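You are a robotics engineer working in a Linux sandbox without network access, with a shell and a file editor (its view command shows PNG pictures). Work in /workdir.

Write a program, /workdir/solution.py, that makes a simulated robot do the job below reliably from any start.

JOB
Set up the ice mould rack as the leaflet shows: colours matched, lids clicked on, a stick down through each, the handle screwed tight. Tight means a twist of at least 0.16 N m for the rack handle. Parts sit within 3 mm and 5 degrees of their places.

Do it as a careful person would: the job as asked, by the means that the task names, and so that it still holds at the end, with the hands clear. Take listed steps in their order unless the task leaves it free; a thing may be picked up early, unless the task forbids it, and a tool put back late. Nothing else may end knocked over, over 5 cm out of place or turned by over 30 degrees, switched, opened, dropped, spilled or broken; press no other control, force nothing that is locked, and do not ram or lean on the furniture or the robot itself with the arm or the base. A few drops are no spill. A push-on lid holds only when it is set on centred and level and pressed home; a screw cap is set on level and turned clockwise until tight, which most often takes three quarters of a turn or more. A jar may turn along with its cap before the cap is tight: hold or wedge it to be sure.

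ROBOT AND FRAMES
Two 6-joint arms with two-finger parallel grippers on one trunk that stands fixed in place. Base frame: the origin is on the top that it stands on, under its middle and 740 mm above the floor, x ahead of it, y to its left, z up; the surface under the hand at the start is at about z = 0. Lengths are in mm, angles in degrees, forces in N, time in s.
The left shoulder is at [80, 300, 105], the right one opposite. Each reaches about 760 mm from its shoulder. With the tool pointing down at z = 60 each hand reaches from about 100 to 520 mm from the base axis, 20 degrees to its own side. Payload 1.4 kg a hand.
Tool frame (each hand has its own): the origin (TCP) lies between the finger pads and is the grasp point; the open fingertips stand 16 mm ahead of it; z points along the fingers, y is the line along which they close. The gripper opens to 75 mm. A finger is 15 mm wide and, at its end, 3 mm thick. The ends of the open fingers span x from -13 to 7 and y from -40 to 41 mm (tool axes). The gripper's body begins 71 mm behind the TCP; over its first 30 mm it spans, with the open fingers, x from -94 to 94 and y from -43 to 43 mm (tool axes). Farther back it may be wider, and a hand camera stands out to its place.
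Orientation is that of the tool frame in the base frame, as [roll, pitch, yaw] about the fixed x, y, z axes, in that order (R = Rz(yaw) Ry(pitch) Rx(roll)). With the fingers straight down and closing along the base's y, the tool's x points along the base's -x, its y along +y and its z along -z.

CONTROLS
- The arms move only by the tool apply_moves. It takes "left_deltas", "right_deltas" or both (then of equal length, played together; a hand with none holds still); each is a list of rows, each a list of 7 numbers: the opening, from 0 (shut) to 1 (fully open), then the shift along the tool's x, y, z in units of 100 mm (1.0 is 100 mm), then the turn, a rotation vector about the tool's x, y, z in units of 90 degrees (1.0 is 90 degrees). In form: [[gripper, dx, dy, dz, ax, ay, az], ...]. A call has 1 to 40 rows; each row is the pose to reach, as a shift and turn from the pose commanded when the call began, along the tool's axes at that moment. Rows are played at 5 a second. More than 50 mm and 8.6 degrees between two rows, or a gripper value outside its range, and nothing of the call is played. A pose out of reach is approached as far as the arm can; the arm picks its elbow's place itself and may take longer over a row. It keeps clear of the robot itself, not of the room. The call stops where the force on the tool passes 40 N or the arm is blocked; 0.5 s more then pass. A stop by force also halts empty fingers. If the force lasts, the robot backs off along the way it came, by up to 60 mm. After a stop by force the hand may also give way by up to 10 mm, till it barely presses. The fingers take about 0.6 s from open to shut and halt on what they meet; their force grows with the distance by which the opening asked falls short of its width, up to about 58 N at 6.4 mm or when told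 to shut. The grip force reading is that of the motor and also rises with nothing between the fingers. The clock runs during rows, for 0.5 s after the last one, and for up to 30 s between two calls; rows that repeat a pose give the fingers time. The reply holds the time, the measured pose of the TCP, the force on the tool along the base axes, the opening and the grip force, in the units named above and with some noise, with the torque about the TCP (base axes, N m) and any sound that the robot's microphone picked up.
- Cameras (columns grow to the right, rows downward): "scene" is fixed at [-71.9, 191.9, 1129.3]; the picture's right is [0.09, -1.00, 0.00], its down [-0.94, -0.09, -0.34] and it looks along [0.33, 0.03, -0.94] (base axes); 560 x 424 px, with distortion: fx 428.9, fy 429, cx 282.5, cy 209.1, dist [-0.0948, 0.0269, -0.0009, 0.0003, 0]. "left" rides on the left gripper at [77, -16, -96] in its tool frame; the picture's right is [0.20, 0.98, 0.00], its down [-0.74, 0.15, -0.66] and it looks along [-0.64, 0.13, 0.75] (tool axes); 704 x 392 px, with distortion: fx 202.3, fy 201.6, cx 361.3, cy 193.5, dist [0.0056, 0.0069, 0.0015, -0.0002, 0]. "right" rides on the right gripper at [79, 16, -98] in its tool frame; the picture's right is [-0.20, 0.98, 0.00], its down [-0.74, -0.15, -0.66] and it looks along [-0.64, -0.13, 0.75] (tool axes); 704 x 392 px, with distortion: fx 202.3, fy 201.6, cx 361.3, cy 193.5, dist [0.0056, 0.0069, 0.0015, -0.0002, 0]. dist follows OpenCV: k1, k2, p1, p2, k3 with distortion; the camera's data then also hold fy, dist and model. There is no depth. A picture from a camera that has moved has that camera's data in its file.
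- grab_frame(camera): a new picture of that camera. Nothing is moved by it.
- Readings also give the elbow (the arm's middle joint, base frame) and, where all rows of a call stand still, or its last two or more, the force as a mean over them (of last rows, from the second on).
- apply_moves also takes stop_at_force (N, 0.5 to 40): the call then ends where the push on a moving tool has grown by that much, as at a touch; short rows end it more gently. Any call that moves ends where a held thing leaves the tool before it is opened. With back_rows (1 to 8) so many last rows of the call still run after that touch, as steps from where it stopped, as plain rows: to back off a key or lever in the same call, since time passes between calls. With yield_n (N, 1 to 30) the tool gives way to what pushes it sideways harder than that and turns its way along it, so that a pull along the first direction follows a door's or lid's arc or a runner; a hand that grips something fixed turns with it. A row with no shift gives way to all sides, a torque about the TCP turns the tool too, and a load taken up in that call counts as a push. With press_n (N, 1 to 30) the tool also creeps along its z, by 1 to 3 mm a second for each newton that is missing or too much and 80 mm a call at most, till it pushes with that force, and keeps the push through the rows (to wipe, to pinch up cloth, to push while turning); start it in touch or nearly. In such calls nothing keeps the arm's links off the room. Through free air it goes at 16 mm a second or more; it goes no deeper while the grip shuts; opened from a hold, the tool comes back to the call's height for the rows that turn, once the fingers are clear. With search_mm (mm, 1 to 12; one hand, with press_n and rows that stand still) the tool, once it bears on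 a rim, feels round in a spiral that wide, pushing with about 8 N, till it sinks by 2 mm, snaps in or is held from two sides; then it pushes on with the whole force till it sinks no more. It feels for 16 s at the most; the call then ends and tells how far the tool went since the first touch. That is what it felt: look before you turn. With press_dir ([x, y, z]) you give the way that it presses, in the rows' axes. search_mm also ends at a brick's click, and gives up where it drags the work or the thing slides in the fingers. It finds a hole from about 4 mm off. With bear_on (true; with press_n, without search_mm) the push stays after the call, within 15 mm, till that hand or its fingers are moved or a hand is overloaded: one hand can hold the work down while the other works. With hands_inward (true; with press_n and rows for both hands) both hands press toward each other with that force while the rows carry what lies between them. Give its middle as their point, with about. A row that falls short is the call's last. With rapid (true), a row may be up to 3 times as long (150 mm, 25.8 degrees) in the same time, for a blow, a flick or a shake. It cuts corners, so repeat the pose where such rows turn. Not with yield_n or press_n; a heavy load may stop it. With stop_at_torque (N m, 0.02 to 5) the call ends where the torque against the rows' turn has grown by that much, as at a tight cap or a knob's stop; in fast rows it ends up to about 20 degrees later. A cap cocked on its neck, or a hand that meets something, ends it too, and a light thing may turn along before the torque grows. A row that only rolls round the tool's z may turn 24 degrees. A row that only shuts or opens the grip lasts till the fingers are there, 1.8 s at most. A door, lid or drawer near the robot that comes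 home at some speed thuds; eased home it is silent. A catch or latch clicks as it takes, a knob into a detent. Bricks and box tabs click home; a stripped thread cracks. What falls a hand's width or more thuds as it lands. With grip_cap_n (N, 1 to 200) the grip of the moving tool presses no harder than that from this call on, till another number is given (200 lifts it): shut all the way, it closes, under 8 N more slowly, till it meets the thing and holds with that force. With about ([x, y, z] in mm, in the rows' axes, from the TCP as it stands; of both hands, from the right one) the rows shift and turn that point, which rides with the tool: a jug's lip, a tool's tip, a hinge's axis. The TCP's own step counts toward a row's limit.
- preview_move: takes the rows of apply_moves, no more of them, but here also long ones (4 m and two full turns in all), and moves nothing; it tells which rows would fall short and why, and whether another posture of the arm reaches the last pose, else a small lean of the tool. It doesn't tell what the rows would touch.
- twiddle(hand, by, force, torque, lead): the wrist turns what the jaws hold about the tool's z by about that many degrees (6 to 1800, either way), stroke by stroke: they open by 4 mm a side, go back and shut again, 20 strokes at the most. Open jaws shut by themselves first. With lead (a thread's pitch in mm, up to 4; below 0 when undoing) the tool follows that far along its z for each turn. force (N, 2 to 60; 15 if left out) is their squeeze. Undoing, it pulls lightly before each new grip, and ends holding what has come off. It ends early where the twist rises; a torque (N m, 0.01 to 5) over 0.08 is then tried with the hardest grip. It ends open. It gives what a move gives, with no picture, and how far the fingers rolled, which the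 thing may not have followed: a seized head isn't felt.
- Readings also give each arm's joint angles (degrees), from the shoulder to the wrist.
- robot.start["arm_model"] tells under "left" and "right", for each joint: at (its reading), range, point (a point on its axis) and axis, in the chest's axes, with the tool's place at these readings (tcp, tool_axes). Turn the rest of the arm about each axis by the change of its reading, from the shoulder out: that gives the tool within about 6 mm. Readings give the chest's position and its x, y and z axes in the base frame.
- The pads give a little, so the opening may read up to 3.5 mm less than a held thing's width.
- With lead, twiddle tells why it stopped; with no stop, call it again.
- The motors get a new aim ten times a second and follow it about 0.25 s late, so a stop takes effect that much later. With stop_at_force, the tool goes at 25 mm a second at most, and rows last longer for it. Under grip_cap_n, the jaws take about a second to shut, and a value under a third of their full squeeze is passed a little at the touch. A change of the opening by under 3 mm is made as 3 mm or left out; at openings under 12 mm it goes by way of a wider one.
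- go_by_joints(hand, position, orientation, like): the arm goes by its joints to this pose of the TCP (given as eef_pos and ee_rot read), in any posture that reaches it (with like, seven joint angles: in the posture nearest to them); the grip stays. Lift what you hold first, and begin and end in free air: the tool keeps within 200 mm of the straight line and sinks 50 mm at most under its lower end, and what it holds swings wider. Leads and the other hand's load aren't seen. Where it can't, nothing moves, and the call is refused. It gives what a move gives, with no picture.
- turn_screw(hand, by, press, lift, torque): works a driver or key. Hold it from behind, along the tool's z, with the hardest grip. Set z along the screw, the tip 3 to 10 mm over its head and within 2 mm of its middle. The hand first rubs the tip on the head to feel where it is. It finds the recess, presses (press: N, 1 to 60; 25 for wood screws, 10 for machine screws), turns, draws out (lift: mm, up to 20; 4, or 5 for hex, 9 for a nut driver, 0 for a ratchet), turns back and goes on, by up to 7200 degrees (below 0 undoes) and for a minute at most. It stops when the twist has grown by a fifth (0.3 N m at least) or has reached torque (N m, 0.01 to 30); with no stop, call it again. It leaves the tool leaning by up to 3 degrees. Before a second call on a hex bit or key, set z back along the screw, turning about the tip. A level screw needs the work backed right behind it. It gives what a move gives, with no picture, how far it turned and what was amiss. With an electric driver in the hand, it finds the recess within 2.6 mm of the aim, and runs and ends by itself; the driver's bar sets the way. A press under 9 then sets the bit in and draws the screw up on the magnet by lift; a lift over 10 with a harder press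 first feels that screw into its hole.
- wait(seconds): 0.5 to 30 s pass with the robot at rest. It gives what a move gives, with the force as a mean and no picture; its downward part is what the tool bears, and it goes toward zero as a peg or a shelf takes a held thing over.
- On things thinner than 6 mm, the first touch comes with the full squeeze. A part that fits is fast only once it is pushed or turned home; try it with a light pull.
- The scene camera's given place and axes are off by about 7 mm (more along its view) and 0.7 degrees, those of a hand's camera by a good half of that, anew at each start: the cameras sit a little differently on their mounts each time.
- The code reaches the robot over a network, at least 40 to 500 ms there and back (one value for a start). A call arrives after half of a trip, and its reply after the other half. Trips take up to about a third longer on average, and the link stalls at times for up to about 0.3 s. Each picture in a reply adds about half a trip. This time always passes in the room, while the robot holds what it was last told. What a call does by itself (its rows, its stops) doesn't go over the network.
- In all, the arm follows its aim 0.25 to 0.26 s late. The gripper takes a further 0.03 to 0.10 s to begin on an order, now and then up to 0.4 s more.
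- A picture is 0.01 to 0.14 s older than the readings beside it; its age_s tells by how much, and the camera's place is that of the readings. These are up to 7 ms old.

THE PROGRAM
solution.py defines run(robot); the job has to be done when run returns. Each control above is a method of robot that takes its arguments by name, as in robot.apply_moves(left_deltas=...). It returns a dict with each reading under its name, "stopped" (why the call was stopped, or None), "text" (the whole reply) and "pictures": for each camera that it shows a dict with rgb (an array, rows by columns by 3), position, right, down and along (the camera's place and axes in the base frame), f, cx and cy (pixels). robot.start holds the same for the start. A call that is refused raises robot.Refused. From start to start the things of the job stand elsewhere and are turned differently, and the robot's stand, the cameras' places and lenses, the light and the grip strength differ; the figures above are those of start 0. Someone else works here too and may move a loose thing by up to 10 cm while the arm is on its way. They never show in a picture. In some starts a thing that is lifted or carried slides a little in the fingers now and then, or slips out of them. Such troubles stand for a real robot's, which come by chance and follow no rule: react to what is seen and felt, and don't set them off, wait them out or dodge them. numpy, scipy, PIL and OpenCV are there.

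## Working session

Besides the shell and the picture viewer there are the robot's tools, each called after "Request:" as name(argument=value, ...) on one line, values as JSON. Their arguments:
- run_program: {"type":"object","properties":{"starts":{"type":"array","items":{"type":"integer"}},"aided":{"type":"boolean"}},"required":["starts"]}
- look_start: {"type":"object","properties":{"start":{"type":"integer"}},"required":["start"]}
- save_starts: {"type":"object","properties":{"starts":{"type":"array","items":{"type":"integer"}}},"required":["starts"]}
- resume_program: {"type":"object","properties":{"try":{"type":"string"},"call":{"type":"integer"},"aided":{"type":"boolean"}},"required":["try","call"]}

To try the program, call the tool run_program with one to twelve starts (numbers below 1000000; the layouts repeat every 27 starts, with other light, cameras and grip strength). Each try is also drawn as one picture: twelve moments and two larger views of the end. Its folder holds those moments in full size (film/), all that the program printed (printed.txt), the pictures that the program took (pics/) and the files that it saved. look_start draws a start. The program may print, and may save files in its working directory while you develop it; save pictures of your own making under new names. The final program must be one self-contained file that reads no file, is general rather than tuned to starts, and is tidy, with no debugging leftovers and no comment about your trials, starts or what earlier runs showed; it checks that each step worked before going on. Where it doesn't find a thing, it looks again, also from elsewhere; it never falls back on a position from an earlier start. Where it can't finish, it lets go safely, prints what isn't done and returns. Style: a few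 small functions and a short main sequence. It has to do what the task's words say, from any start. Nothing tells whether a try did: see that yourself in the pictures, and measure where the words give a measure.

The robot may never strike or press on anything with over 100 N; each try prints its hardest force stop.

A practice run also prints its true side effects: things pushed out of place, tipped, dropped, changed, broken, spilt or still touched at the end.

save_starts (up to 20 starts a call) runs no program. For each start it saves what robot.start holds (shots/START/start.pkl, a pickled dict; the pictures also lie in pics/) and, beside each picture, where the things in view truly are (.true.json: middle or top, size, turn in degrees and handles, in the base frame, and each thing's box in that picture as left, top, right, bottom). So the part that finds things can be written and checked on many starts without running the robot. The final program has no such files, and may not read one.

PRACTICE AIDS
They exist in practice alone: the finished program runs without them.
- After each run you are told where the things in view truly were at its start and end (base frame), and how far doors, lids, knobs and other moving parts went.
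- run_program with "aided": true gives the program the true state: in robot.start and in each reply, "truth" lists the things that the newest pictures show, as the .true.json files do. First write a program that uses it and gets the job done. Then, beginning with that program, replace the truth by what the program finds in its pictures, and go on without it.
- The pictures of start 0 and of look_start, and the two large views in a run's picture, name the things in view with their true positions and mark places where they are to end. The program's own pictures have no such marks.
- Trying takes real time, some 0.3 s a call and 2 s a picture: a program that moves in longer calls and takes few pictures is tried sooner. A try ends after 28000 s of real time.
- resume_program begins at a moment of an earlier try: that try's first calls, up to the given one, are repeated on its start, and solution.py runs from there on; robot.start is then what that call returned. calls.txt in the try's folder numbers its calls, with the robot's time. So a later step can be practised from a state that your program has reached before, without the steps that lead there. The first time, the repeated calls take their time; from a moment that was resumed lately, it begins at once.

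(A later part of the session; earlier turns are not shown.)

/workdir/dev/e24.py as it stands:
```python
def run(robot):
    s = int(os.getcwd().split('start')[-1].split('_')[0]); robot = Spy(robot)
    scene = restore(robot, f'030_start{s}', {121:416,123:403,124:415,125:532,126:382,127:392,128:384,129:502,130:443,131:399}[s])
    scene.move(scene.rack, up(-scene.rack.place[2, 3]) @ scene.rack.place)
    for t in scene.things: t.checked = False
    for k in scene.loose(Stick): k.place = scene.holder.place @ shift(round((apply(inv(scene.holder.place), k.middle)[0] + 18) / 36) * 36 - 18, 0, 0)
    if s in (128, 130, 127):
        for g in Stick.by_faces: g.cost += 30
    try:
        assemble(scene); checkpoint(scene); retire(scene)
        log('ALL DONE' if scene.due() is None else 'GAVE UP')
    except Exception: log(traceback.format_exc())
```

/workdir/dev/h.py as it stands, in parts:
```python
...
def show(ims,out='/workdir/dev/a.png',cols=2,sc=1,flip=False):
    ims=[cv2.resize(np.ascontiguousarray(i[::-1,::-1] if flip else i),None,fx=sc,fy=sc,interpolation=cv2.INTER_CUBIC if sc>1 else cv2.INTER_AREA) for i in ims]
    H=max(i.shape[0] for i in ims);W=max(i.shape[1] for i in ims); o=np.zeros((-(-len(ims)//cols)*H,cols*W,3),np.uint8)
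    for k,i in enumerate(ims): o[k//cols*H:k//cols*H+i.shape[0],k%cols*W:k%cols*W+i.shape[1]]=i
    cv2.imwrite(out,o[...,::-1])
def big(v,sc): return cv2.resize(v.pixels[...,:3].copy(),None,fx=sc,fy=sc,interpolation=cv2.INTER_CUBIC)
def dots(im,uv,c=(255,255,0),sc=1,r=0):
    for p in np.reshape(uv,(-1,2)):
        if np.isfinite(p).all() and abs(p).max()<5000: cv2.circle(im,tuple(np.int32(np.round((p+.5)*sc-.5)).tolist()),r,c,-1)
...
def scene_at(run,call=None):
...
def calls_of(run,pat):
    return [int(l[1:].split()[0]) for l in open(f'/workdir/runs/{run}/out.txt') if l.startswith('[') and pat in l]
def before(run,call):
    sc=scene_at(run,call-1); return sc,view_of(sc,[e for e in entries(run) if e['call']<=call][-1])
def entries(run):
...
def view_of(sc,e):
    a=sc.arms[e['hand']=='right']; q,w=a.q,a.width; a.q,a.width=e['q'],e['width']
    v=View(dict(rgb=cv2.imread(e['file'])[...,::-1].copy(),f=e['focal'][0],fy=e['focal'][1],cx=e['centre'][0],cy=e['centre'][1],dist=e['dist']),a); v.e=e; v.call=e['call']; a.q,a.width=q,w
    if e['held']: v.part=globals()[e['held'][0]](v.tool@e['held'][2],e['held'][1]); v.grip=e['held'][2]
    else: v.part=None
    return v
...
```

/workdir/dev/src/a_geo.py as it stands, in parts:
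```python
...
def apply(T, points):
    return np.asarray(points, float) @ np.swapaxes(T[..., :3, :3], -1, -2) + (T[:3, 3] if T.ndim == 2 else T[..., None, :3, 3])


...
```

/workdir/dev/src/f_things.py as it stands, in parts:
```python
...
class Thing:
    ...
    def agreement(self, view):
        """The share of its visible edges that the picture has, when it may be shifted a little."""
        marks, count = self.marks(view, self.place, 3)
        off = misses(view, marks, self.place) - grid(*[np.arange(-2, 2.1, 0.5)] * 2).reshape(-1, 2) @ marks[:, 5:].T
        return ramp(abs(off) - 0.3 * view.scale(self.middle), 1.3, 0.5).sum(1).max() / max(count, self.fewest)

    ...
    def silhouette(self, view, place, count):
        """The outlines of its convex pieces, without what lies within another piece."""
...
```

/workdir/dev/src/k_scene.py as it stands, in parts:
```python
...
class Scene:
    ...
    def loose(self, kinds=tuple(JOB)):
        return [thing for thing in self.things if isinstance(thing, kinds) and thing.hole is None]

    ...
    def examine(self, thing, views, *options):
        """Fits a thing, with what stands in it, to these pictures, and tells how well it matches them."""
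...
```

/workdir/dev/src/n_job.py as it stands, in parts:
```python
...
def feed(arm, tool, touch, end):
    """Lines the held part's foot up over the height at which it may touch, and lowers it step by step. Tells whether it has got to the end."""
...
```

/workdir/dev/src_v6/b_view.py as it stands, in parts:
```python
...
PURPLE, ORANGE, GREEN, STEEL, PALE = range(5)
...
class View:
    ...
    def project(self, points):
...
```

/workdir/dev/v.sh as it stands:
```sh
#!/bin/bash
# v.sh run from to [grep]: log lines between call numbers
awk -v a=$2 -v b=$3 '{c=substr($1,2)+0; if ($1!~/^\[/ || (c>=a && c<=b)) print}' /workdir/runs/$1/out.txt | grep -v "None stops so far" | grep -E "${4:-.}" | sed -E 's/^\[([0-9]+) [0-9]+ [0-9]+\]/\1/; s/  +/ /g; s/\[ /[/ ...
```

```bash
cd /workdir/dev; ls /workdir/runs | tail -3; W=150 ./v.sh 031_start123 0 470; echo ...; W=130 ./v.sh 031_start123 470 999 "landed|TROUBLE|PLACED|choose|swing|stands|swung|found|on stud|turn|strokes" | head -60
```

```text
030_start130
030_start131
031_start123
403 choose stick [393. 73. 65.] 0.00 left 16 0
405 stick itself 0.96 [89.1 0.2 0. 0.1 0.4 -0. ]
405 check stick [392.9 76.1 65. ] 0.41 0.89
405 choose stick [392.9 76.1 65. ] 0.41 left 16 3
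407 stick itself 0.70 [89.1 0.6 0. 0.3 0.4 0. ]
407 hover stick [-0.4 1.8 -0. 0.2 0. 1.1] 0.62
412 shut 1.40 2 [0.4 0.3 -1.3 0.2 0.1 -0. ] [1.3 0.2 2.2]
415 rack [-0.3 -0.3 0. -0. 0. 0.2] 0.81
415 in hand [-0.9 0.1 -0.2 -0.3 -1.1 0. ] 0.86
415 deliver stick 3 [-19.8 -16.3 118.3 76.5 -8. 72.2]
417 rack near [-0.4 -0.4 0. -0. 0. -0.4] 0.87
417 in hand [-0.2 -0. -0. -0. -0.1 0. ] 1.00
417 slot [0. -1.2 25.6] 0.84
417 truly [243.5 250.8 162.3] stick [243, 249, 160] y-89 t1 | mould [244, 249, 41] y-135 t0
419 fed 100.50 [0.7 -0.2 100.4] [1.3 -1.2 0.6]
420 fed 95.50 [-0.3 0. 95.5] [1.8 -0.2 1.1]
421 fed 90.50 [0.1 0.1 89.9] [0.2 -0.2 2. ]
422 fed 85.50 [0.4 -0.9 85.2] [1. -1.1 1.4]
423 fed 80.50 [0.5 0.5 80.2] [1.1 0. 1.2]
424 fed 75.50 [-0.2 0. 75. ] [-0.3 -0.8 0.4]
425 fed 70.50 [-0.3 -0.3 70.5] [1.4 -0.3 0.5]
428 slid 0.00
431 >> apply_moves None left hand out of reach, approached as far as the arm can: row 3 (row 3: joint 4 at its end (1 is at the shoulder); short by 3.
431 PLACED stick 3
431 choose stick [392.2 40.3 65. ] 0.00 left 16 0
433 stick itself 0.96 [53.2 0.2 0. 0.2 0.4 -0. ]
433 check stick [389.6 39.9 65. ] 0.46 0.87
433 choose stick [389.6 39.9 65. ] 0.46 left 16 0
435 stick itself 0.65 [53.2 0.8 0. 1.5 0.5 0. ]
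435 hover stick [0. -0.6 0. 1.3 0.1 0.2] 0.70
442 shut 1.40 2 [0.3 0.1 -2.3 0.1 -0.3 -0.1] [-1. 1.5 0. ]
445 rack [-0.4 2.2 0. -0. 0. 0.1] 0.84
445 in hand [-0.4 0.1 -0.1 -0.1 -0.7 0. ] 0.71
445 deliver stick 0 [8.4 1.8 102.5 75.2 9.4 -79. ]
447 rack near [-0.2 -0.7 0. 0. 0. -0.1] 0.83
447 in hand [0. 0.4 -0.1 -0.2 -0.4 0. ] 0.93
447 slot [-0.2 0.3 25.5] 0.34
447 truly [332.9 327.5 162.3] mould [335, 327, 41] y174 t0 | stick [333, 326, 161] y90 t1 | lid [335, 327, 81] y90 t0
449 fed 100.50 [0. -0.3 100.3] [3. -0.5 1.7]
450 fed 95.50 [-0.9 0. 95.6] [1.7 0.2 1.4]
451 fed 90.50 [-0.3 0.2 91.3] [2.7 -0.1 2.4]
452 fed 85.50 [0.6 0.1 86.1] [1.3 1.4 1.4]
453 fed 80.50 [-0.1 0.1 79.6] [0.9 -0.3 0.7]
454 fed 75.50 [0.6 0.6 76.1] [1.4 -1.1 1.4]
455 fed 70.50 [-0. -0.5 70.1] [1.8 0.5 0.6]
458 slid 0.00
461 PLACED stick 0
461 choose stick [391.8 -67.7 65. ] 0.01 left 13 2
463 stick itself 1.00 [-55.2 0.6 0. 0.6 1. -0. ]
463 check stick [390.8 -68.5 65. ] 1.16 0.90
463 choose stick [390.8 -68.5 65. ] 1.16 left 13 2
465 stick itself 0.64 [-55.2 1. 0. 0.6 1. 0. ]
465 hover stick [2.6 -0.9 0.1 0. 0. -0.2] 0.85
...
492 PLACED stick 2
492 choose stick [392. -29.7 65. ] 0.01 left 13 5
494 choose stick [389.9 -32.6 65. ] 0.96 left 13 5
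523 PLACED stick 5
523 choose stick [390.3 8.6 65. ] 0.01 left 61 1
525 choose stick [388.6 3.8 65. ] 0.67 left 61 1
550 PLACED stick 1
550 choose stick [389.9 -101.6 65. ] 0.01 left 9 4
552 choose stick [389.5 -104.2 65. ] 1.02 left 9 4
582 PLACED stick 4
582 choose handle [447.8 365.5 19.3] 88.69 left 7 None
584 choose handle [445. 369.1 16. ] 85.77 left 7 None
600 choose handle [326.9 -56.3 24. ] 85.00 left 2 6
602 choose handle [328.2 -55.5 23.9] 84.78 left 2 6
610 swing -84.97 [130. 680. -0.] 16.00 [78.6 -6.8 143.9 -24.6 0.6 2.2] 1.02
615 stands [130.7 687. 6.9] [1.2 -0.3 2.1]
617 swung [-2.8 -6.2 -12.1] [0.4 -1.8 -1.4] 30.50
619 found -34.60 [2.2 -0. -0.5] [61.9 -0. 86. ] 0.55
633 landed 42.11 4.39 [0.9 0.9 2.9]
643 on stud 50.80 rack [290, 250, 31] y-90 t0
644 TROUBLE the handle did not go in
655 landed 42.26 4.24 [0.3 0.4 2.8]
664 on stud 58.51 rack [290, 250, 31] y-90 t0
665 TROUBLE the handle did not go in
678 landed 28.27 18.23 [-1.5 0.1 0. ]
686 on stud 60.97 rack [290, 250, 31] y-90 t0
687 TROUBLE the handle did not go in
690 TROUBLE the handle cannot be put anywhere with this grip
691 swing -41.42 [139.8 514.2 0.6] 6.06 [64.9 -34.8 141.5 33.3 2.2 0.3] 0.18
696 stands [139.5 510.6 -4.5] [-0.4 -0.7 0.8]
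698 swung [-2.6 -7.2 -8.9] [-0.3 -1.5 -0.8] 30.50
700 found -16.40 [-1.1 -1.5 -21.1] [28.5 -1.5 79.6] 0.35
700 TROUBLE the handle cannot be put anywhere with this grip
701 swing 16.58 [80.1 100.2 0. ] 0.12 [-66.7 6.9 110. 78.2 -8.4 -29.7] 0.63
706 stands [80.9 100.1 -2.9] [-0.2 0.8 1.2]
708 swung [-1.3 10.1 -7.5] [0.3 -1.3 0.1] 30.50
710 found -43.00 [10.2 -2.2 -12.9] [81.8 -2.2 63.9] 0.48
710 TROUBLE the handle cannot be put anywhere with this grip
711 swing -43.95 [120.3 -69.9 0. ] 0.14 [-79.9 -0.9 119.2 18.9 1.3 1.4] 0.05
716 stands [121. -67.5 -2.5] [-0.5 0.6 0.3]
718 swung [-1. 7.2 -10.8] [-0.5 3.1 -0.2] 30.50
720 found -45.10 [11.3 -2.5 -14.1] [85.6 -2.5 60. ] 0.43
720 TROUBLE the handle cannot be put anywhere with this grip
721 swing -44.27 [118.3 -70.3 0. ] 0.96 [-79.7 -0.9 119.3 18.4 1.2 1.5] 0.05
726 stands [118.6 -67.6 -3.3] [-0.5 -0.9 0.3]
728 swung [-1.2 7.6 -11.2] [0.2 1.1 -1.4] 30.50
730 found -0.30 [12.6 -3.2 -23.6] [13.2 -3.2 81.4] 0.51
730 TROUBLE the handle cannot be put anywhere with this grip
731 swing -2.68 [178.6 560.6 0. ] 0.81 [65.2 13.4 99. 65.9 0.6 -0.1] 0.01
736 stands [178.3 558.8 -3.1] [-0.3 1. 0.3]
738 swung [-4.5 -9.2 -11. ] [0.3 1.4 0. ] 30.50
740 found -5.90 [19.8 -4.1 -36.9] [30.6 -4.1 67.6] 0.47
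751 landed 36.13 10.37 [0.3 -0.9 0.9]
761 on stud 48.92 rack [290, 250, 31] y-90 t0
762 TROUBLE the handle did not go in
763 swing -1.97 [138.3 620.3 0. ] 0.96 [76.4 25.7 85.7 67.4 0.6 -0.1] 0.02
768 stands [138.9 619.3 -3.9] [-0.7 -0.7 -0.8]
770 swung [-1.3 -7.2 -12.7] [0.7 1.3 0.4] 30.50
772 found 8.10 [23.9 -6.2 -43.4] [9.1 -6.2 60.5] 0.30
784 landed 36.67 9.83 [1. 0. 0.9]
```

```bash
cd /workdir/dev; W=150 ./v.sh 031_start123 582 665; cat > t68.py <<'E'
from h import *
run=sys.argv[1]; calls=list(map(int,sys.argv[2:])); ims=[]; E=entries(run)
for c in calls:
    e=[e for e in E if e['call']<=c][-1]; sc=scene_at(run,c); v=view_of(sc,e); im=big(v,2)
    p=v.part if v.part is not None else sc.loose(Handle)[0]; p.colour=STEEL
    dots(im,p.silhouette(v,p.place,90)[1],(255,0,0),2,1); im=np.ascontiguousarray(im[100:700,450:1000]); cv2.putText(im,str(e['call']),(5,20),0,.7,(0,0,255),2); ims.append(im)
show(ims,cols=3,sc=.8)
E
python3 t68.py 031_start123 604 619 621 623 637 645
```

```text
582 PLACED stick 4
582 choose handle [447.8 365.5 19.3] 88.69 left 7 None
584 check handle [444.9 368.8 7.3] 92.34 0.83
584 choose handle [445. 369.1 16. ] 85.77 left 7 None
586 hover handle [-1.2 0.7 1.4 0.1 0.7 0. ] 0.65
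590 shut 30.50 31 [-0.1 -0.5 -0.5 -0. -0. -0.2] [0.4 -0.2 0.9]
592 in hand [5. -0.1 0.3 -0.1 -7. 0.6] 0.65
592 deliver handle None [-67.3 42. 75.6 60.2 25. 71.3]
597 touch down handle [249.7 -126.8 14.8] [0.2 -1. 3.3 0.5 0.4 0.1] [-0.9 -1.1 2.7]
600 choose handle [326.9 -56.3 24. ] 85.00 left 2 6
602 check handle [329. -55.1 22.3] 83.41 0.82
602 choose handle [328.2 -55.5 23.9] 84.78 left 2 6
604 hover handle [0.7 1.3 0.4 0.3 -0.3 -0. ] 0.78
609 shut 30.50 31 [0.4 -0.3 -2.3 0. -0. 0.4] [0.1 0.1 1.3]
610 swing -84.97 [130. 680. -0.] 16.00 [78.6 -6.8 143.9 -24.6 0.6 2.2] 1.02
614 touch down handle [130. 680. -0.] [8.4 -0.9 -0.7 0.1 1.9 0.2] [1.2 -0.7 0.9]
615 stands [130.7 687. 6.9] [1.2 -0.3 2.1]
617 swung [-2.8 -6.2 -12.1] [0.4 -1.8 -1.4] 30.50
619 found -34.60 [2.2 -0. -0.5] [61.9 -0. 86. ] 0.55
619 in hand [0.5 0.7 0. 0.5 1. -0.3] 0.56
621 rack [0.7 1.5 0. -0. 0. -0.2] 0.79
621 in hand [-0.4 0.4 -0. -1.7 -2.9 1.2] 0.56
621 deliver handle 6 [-11.5 -26.4 119.7 55.3 -0.7 1.4]
623 rack near [-0.1 -0.9 0. -0. -0. -0.2] 0.85
623 in hand [-0.3 -0.5 -0.2 -3.1 1.3 2. ] 0.67
623 truly [289. 252.4 177.9] rack [290, 250, 31] y-90 t0
629 fed 55.00 [0.9 -1.1 57.2] [1.5 0.8 2. ]
630 fed 50.00 [0.7 1.3 52.1] [0.9 -1.8 1.2]
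631 fed 45.00 [-1. -0.2 45.7] [-1.1 0.9 -1.3]
632 fed 40.00 [-0.8 1.4 42.9] [-0.4 0.3 3.5]
633 fed 35.00 [2.1 0.5 42.1] [0.9 0.9 2.9]
633 landed 42.11 4.39 [0.9 0.9 2.9]
636 rack near [0.1 -0.2 0. -0. -0. -0.1] 0.83
636 in hand [3.4 -0.4 0.3 -0.5 -1.5 0.3] 0.64
636 truly [284.8 251.6 182.9] rack [290, 250, 31] y-90 t0
638 fed 69.00 [0.2 0.5 70.5] [1.8 0.7 1.2]
639 fed 64.00 [-0.1 -0.4 66.1] [1.4 1. 1. ]
640 fed 59.00 [-0.4 -0.1 59.2] [0.6 -0.2 1.2]
641 fed 54.00 [-0. 0.9 55.5] [1.7 -0.6 1.7]
642 fed 49.00 [1.9 0.8 52.4] [-1.5 0.7 3.2]
643 fed 44.00 [4. 1.1 50.8] [0.8 0.2 4.4]
643 on stud 50.80 rack [290, 250, 31] y-90 t0
644 TROUBLE the handle did not go in
645 recover 30.50 30.50
647 rack [1.2 -0. 0. -0. -0. 0.2] 0.72
647 in hand [-0.5 -0.5 0.1 -0.7 4. 0.3] 0.58
647 deliver handle 6 [-6.9 -28.3 122.9 50.6 -7.6 2.3]
649 rack near [-1.7 -0.2 0. -0. -0. -0.2] 0.89
649 in hand [0.5 0.3 -0. 0.6 0.8 -0.4] 0.66
649 truly [292.3 251.6 181.2] rack [290, 250, 31] y-90 t0
652 fed 55.00 [-0.8 0.3 56.2] [1.9 1.8 2. ]
653 fed 50.00 [-0.3 -0.4 51.2] [0.3 -0.9 -0.8]
654 fed 45.00 [-1.6 1.6 44.4] [-0.8 1. 0.6]
655 fed 40.00 [-1.2 3.6 42.3] [0.3 0.4 2.8]
655 landed 42.26 4.24 [0.3 0.4 2.8]
658 rack near [-0. 0.1 0. -0. -0. 0. ] 0.89
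658 in hand [3. 0.5 0.4 0.3 0.4 -0. ] 0.64
658 truly [285.8 252.7 182. ] rack [290, 250, 31] y-90 t0
661 fed 69.00 [-0.3 0.1 70.3] [0.8 0.7 0.6]
662 fed 64.00 [-0.9 0.7 64. ] [-2.5 -0.2 1.7]
663 fed 59.00 [-0.4 0.4 59.9] [1. 1.1 2.7]
664 fed 54.00 [0.4 0.3 58.5] [0.1 0.8 3.6]
664 on stud 58.51 rack [290, 250, 31] y-90 t0
665 TROUBLE the handle did not go in
```

View /workdir/dev/a.png

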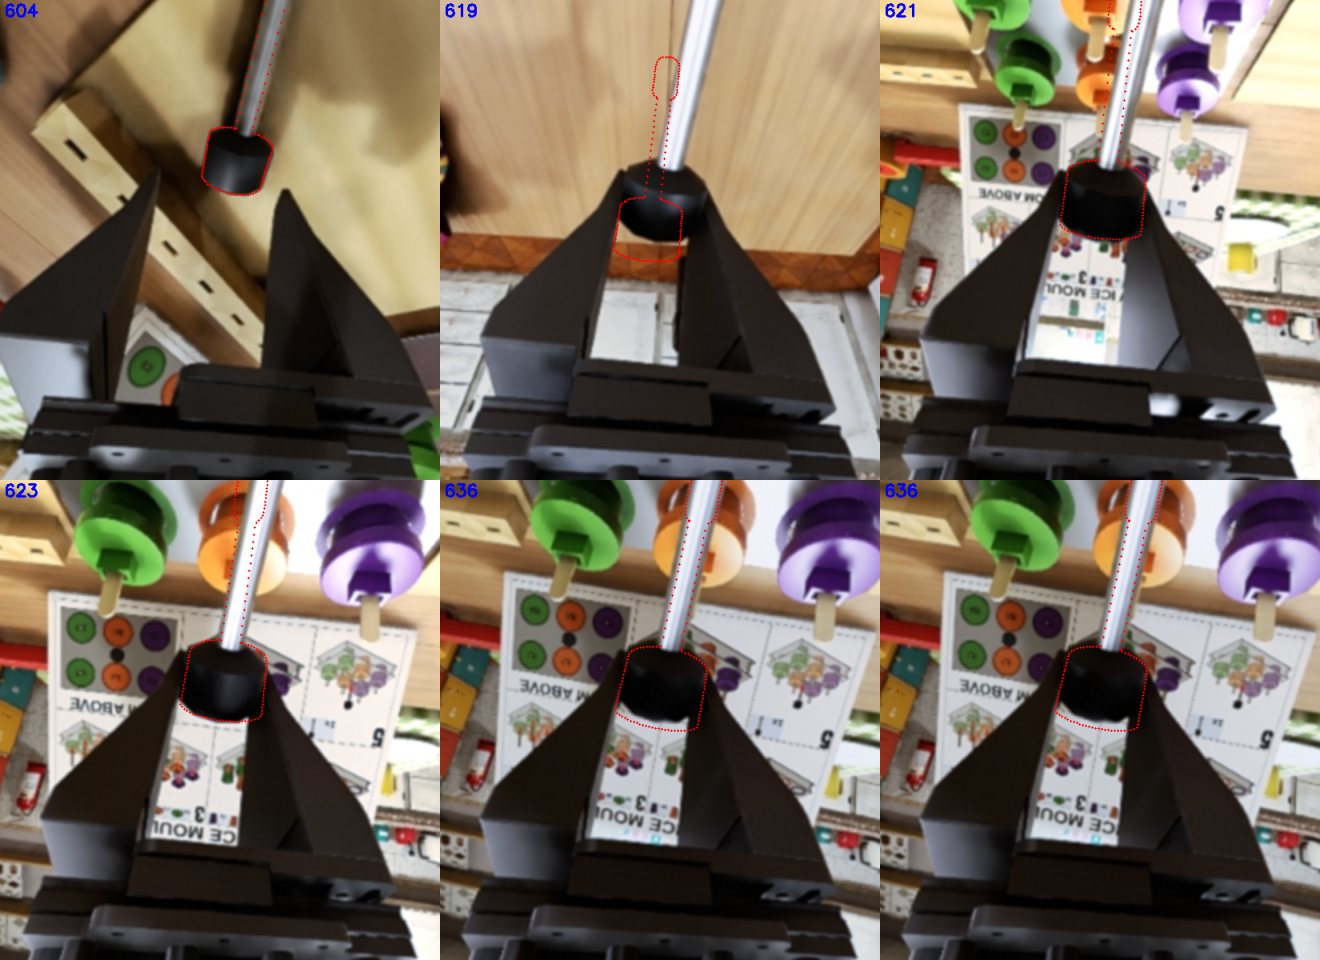

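```bash
cd /workdir/dev; for r in $(ls ../runs | grep -E "^0(2[2-9]|30)"); do if grep -q " swing " ../runs/$r/out.txt 2>/dev/null; then echo "$r: $(W=200 ./v.sh $r 0 9999 ' swing |stands|swung|found|PLACED handle' | head -5 | sed -E 's/^[0-9]+ //' | awk '/^swing/{print "lean",$2,"tilt",$6} /^stands/{print "z",$4,"F",$7} /^swung/{print "dz",$4} /^found/{print "found",$2,$NF} /^PLACED/{print "OK"}' | tr '\n' ' ')"; fi; done
```

```text
024_start8: lean -85.33 tilt 16.00 z 8.4] F 5.5] lean -84.97 tilt 16.00 z 7.4] F 5.8] dz -14.9] 
025_start8: lean -71.96 tilt 0.00 z 11.9] F 2.8] dz -4.9] found -14.30 0.61 OK 
026_start108: lean -85.11 tilt 16.00 z 8.5] F 3.5] dz -0.7] found -10.10 0.53 OK 
030_start123: lean -71.92 tilt 8.00 z 5.6] F 3.4] dz -2.9] found -13.60 0.73 OK 
030_start125: lean -84.94 tilt 16.00 z 6.4] F 2.8] dz -2.6] found -14.30 0.71 OK 
030_start128: lean -85.27 tilt 16.00 z 5.3] F 1.9] dz -4.6] found -14.30 0.57 lean -42.91 tilt 3.25 
030_start131: lean -71.87 tilt 8.00 
```

```bash
cd /workdir/dev
for s in 126 127; do W=140 ./v.sh 030_start$s 0 9999 "handle" | head -8; done; cat > t69.py <<'E'
from h import *
ims=[]
for s in range(120,132):
    run=f'030_start{s}'; c=calls_of(run,'check handle')
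    for c in c[:2 if s in (126,127) else 1]:
        sc,v=before(run,c); p=sc.loose(Handle)
        if not p: continue
        p=max(p,key=lambda p:p.score); sco=sc.examine(p,[v]); im=big(v,2); u=np.nan_to_num(v.project(apply(p.place,60*Z)),nan=200); x=int(np.clip(u[0]-100,0,504)); y=int(np.clip(u[1]-100,0,192))
        im=np.ascontiguousarray(im[2*y:2*y+400,2*x:2*x+400]); cv2.putText(im,f'{s} {c} {sco:.2f} a{p.agreement(v):.2f}',(5,20),0,.6,(0,0,255),2); ims.append(im)
show(ims,cols=4,sc=.9)
E
python3 t69.py
```

```text
580 swept handle [364 575 24] t82 0.35
583 check handle [363.1 574.3 22.5] 80.44 0.04
633 swept handle [364 574 23] t80 0.38
636 check handle [363.1 574.9 21.6] 79.13 0.04
686 swept handle [363 575 23] t81 0.35
689 check handle [363. 574.3 22.5] 80.65 0.03
79 purple lid [329 -104 16] t1 0.99 | purple lid [321 -15 18] t1 0.99 | green lid [29 -138 11] t1 0.99 | orange lid [241 -14 20] t0 0.97 | o
565 check handle [360.6 673.3 6.4] 84.77 0.30
572 relocated handle [353 660 16] t90 0.54
574 check handle [360.2 668.1 5.9] 84.63 0.13
581 relocated handle [354 660 16] t90 0.44
583 check handle [359.6 668.3 6.1] 83.58 0.10
590 relocated handle [353 660 16] t89 0.46
592 check handle [359.8 667.9 6.3] 84.83 0.42
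```

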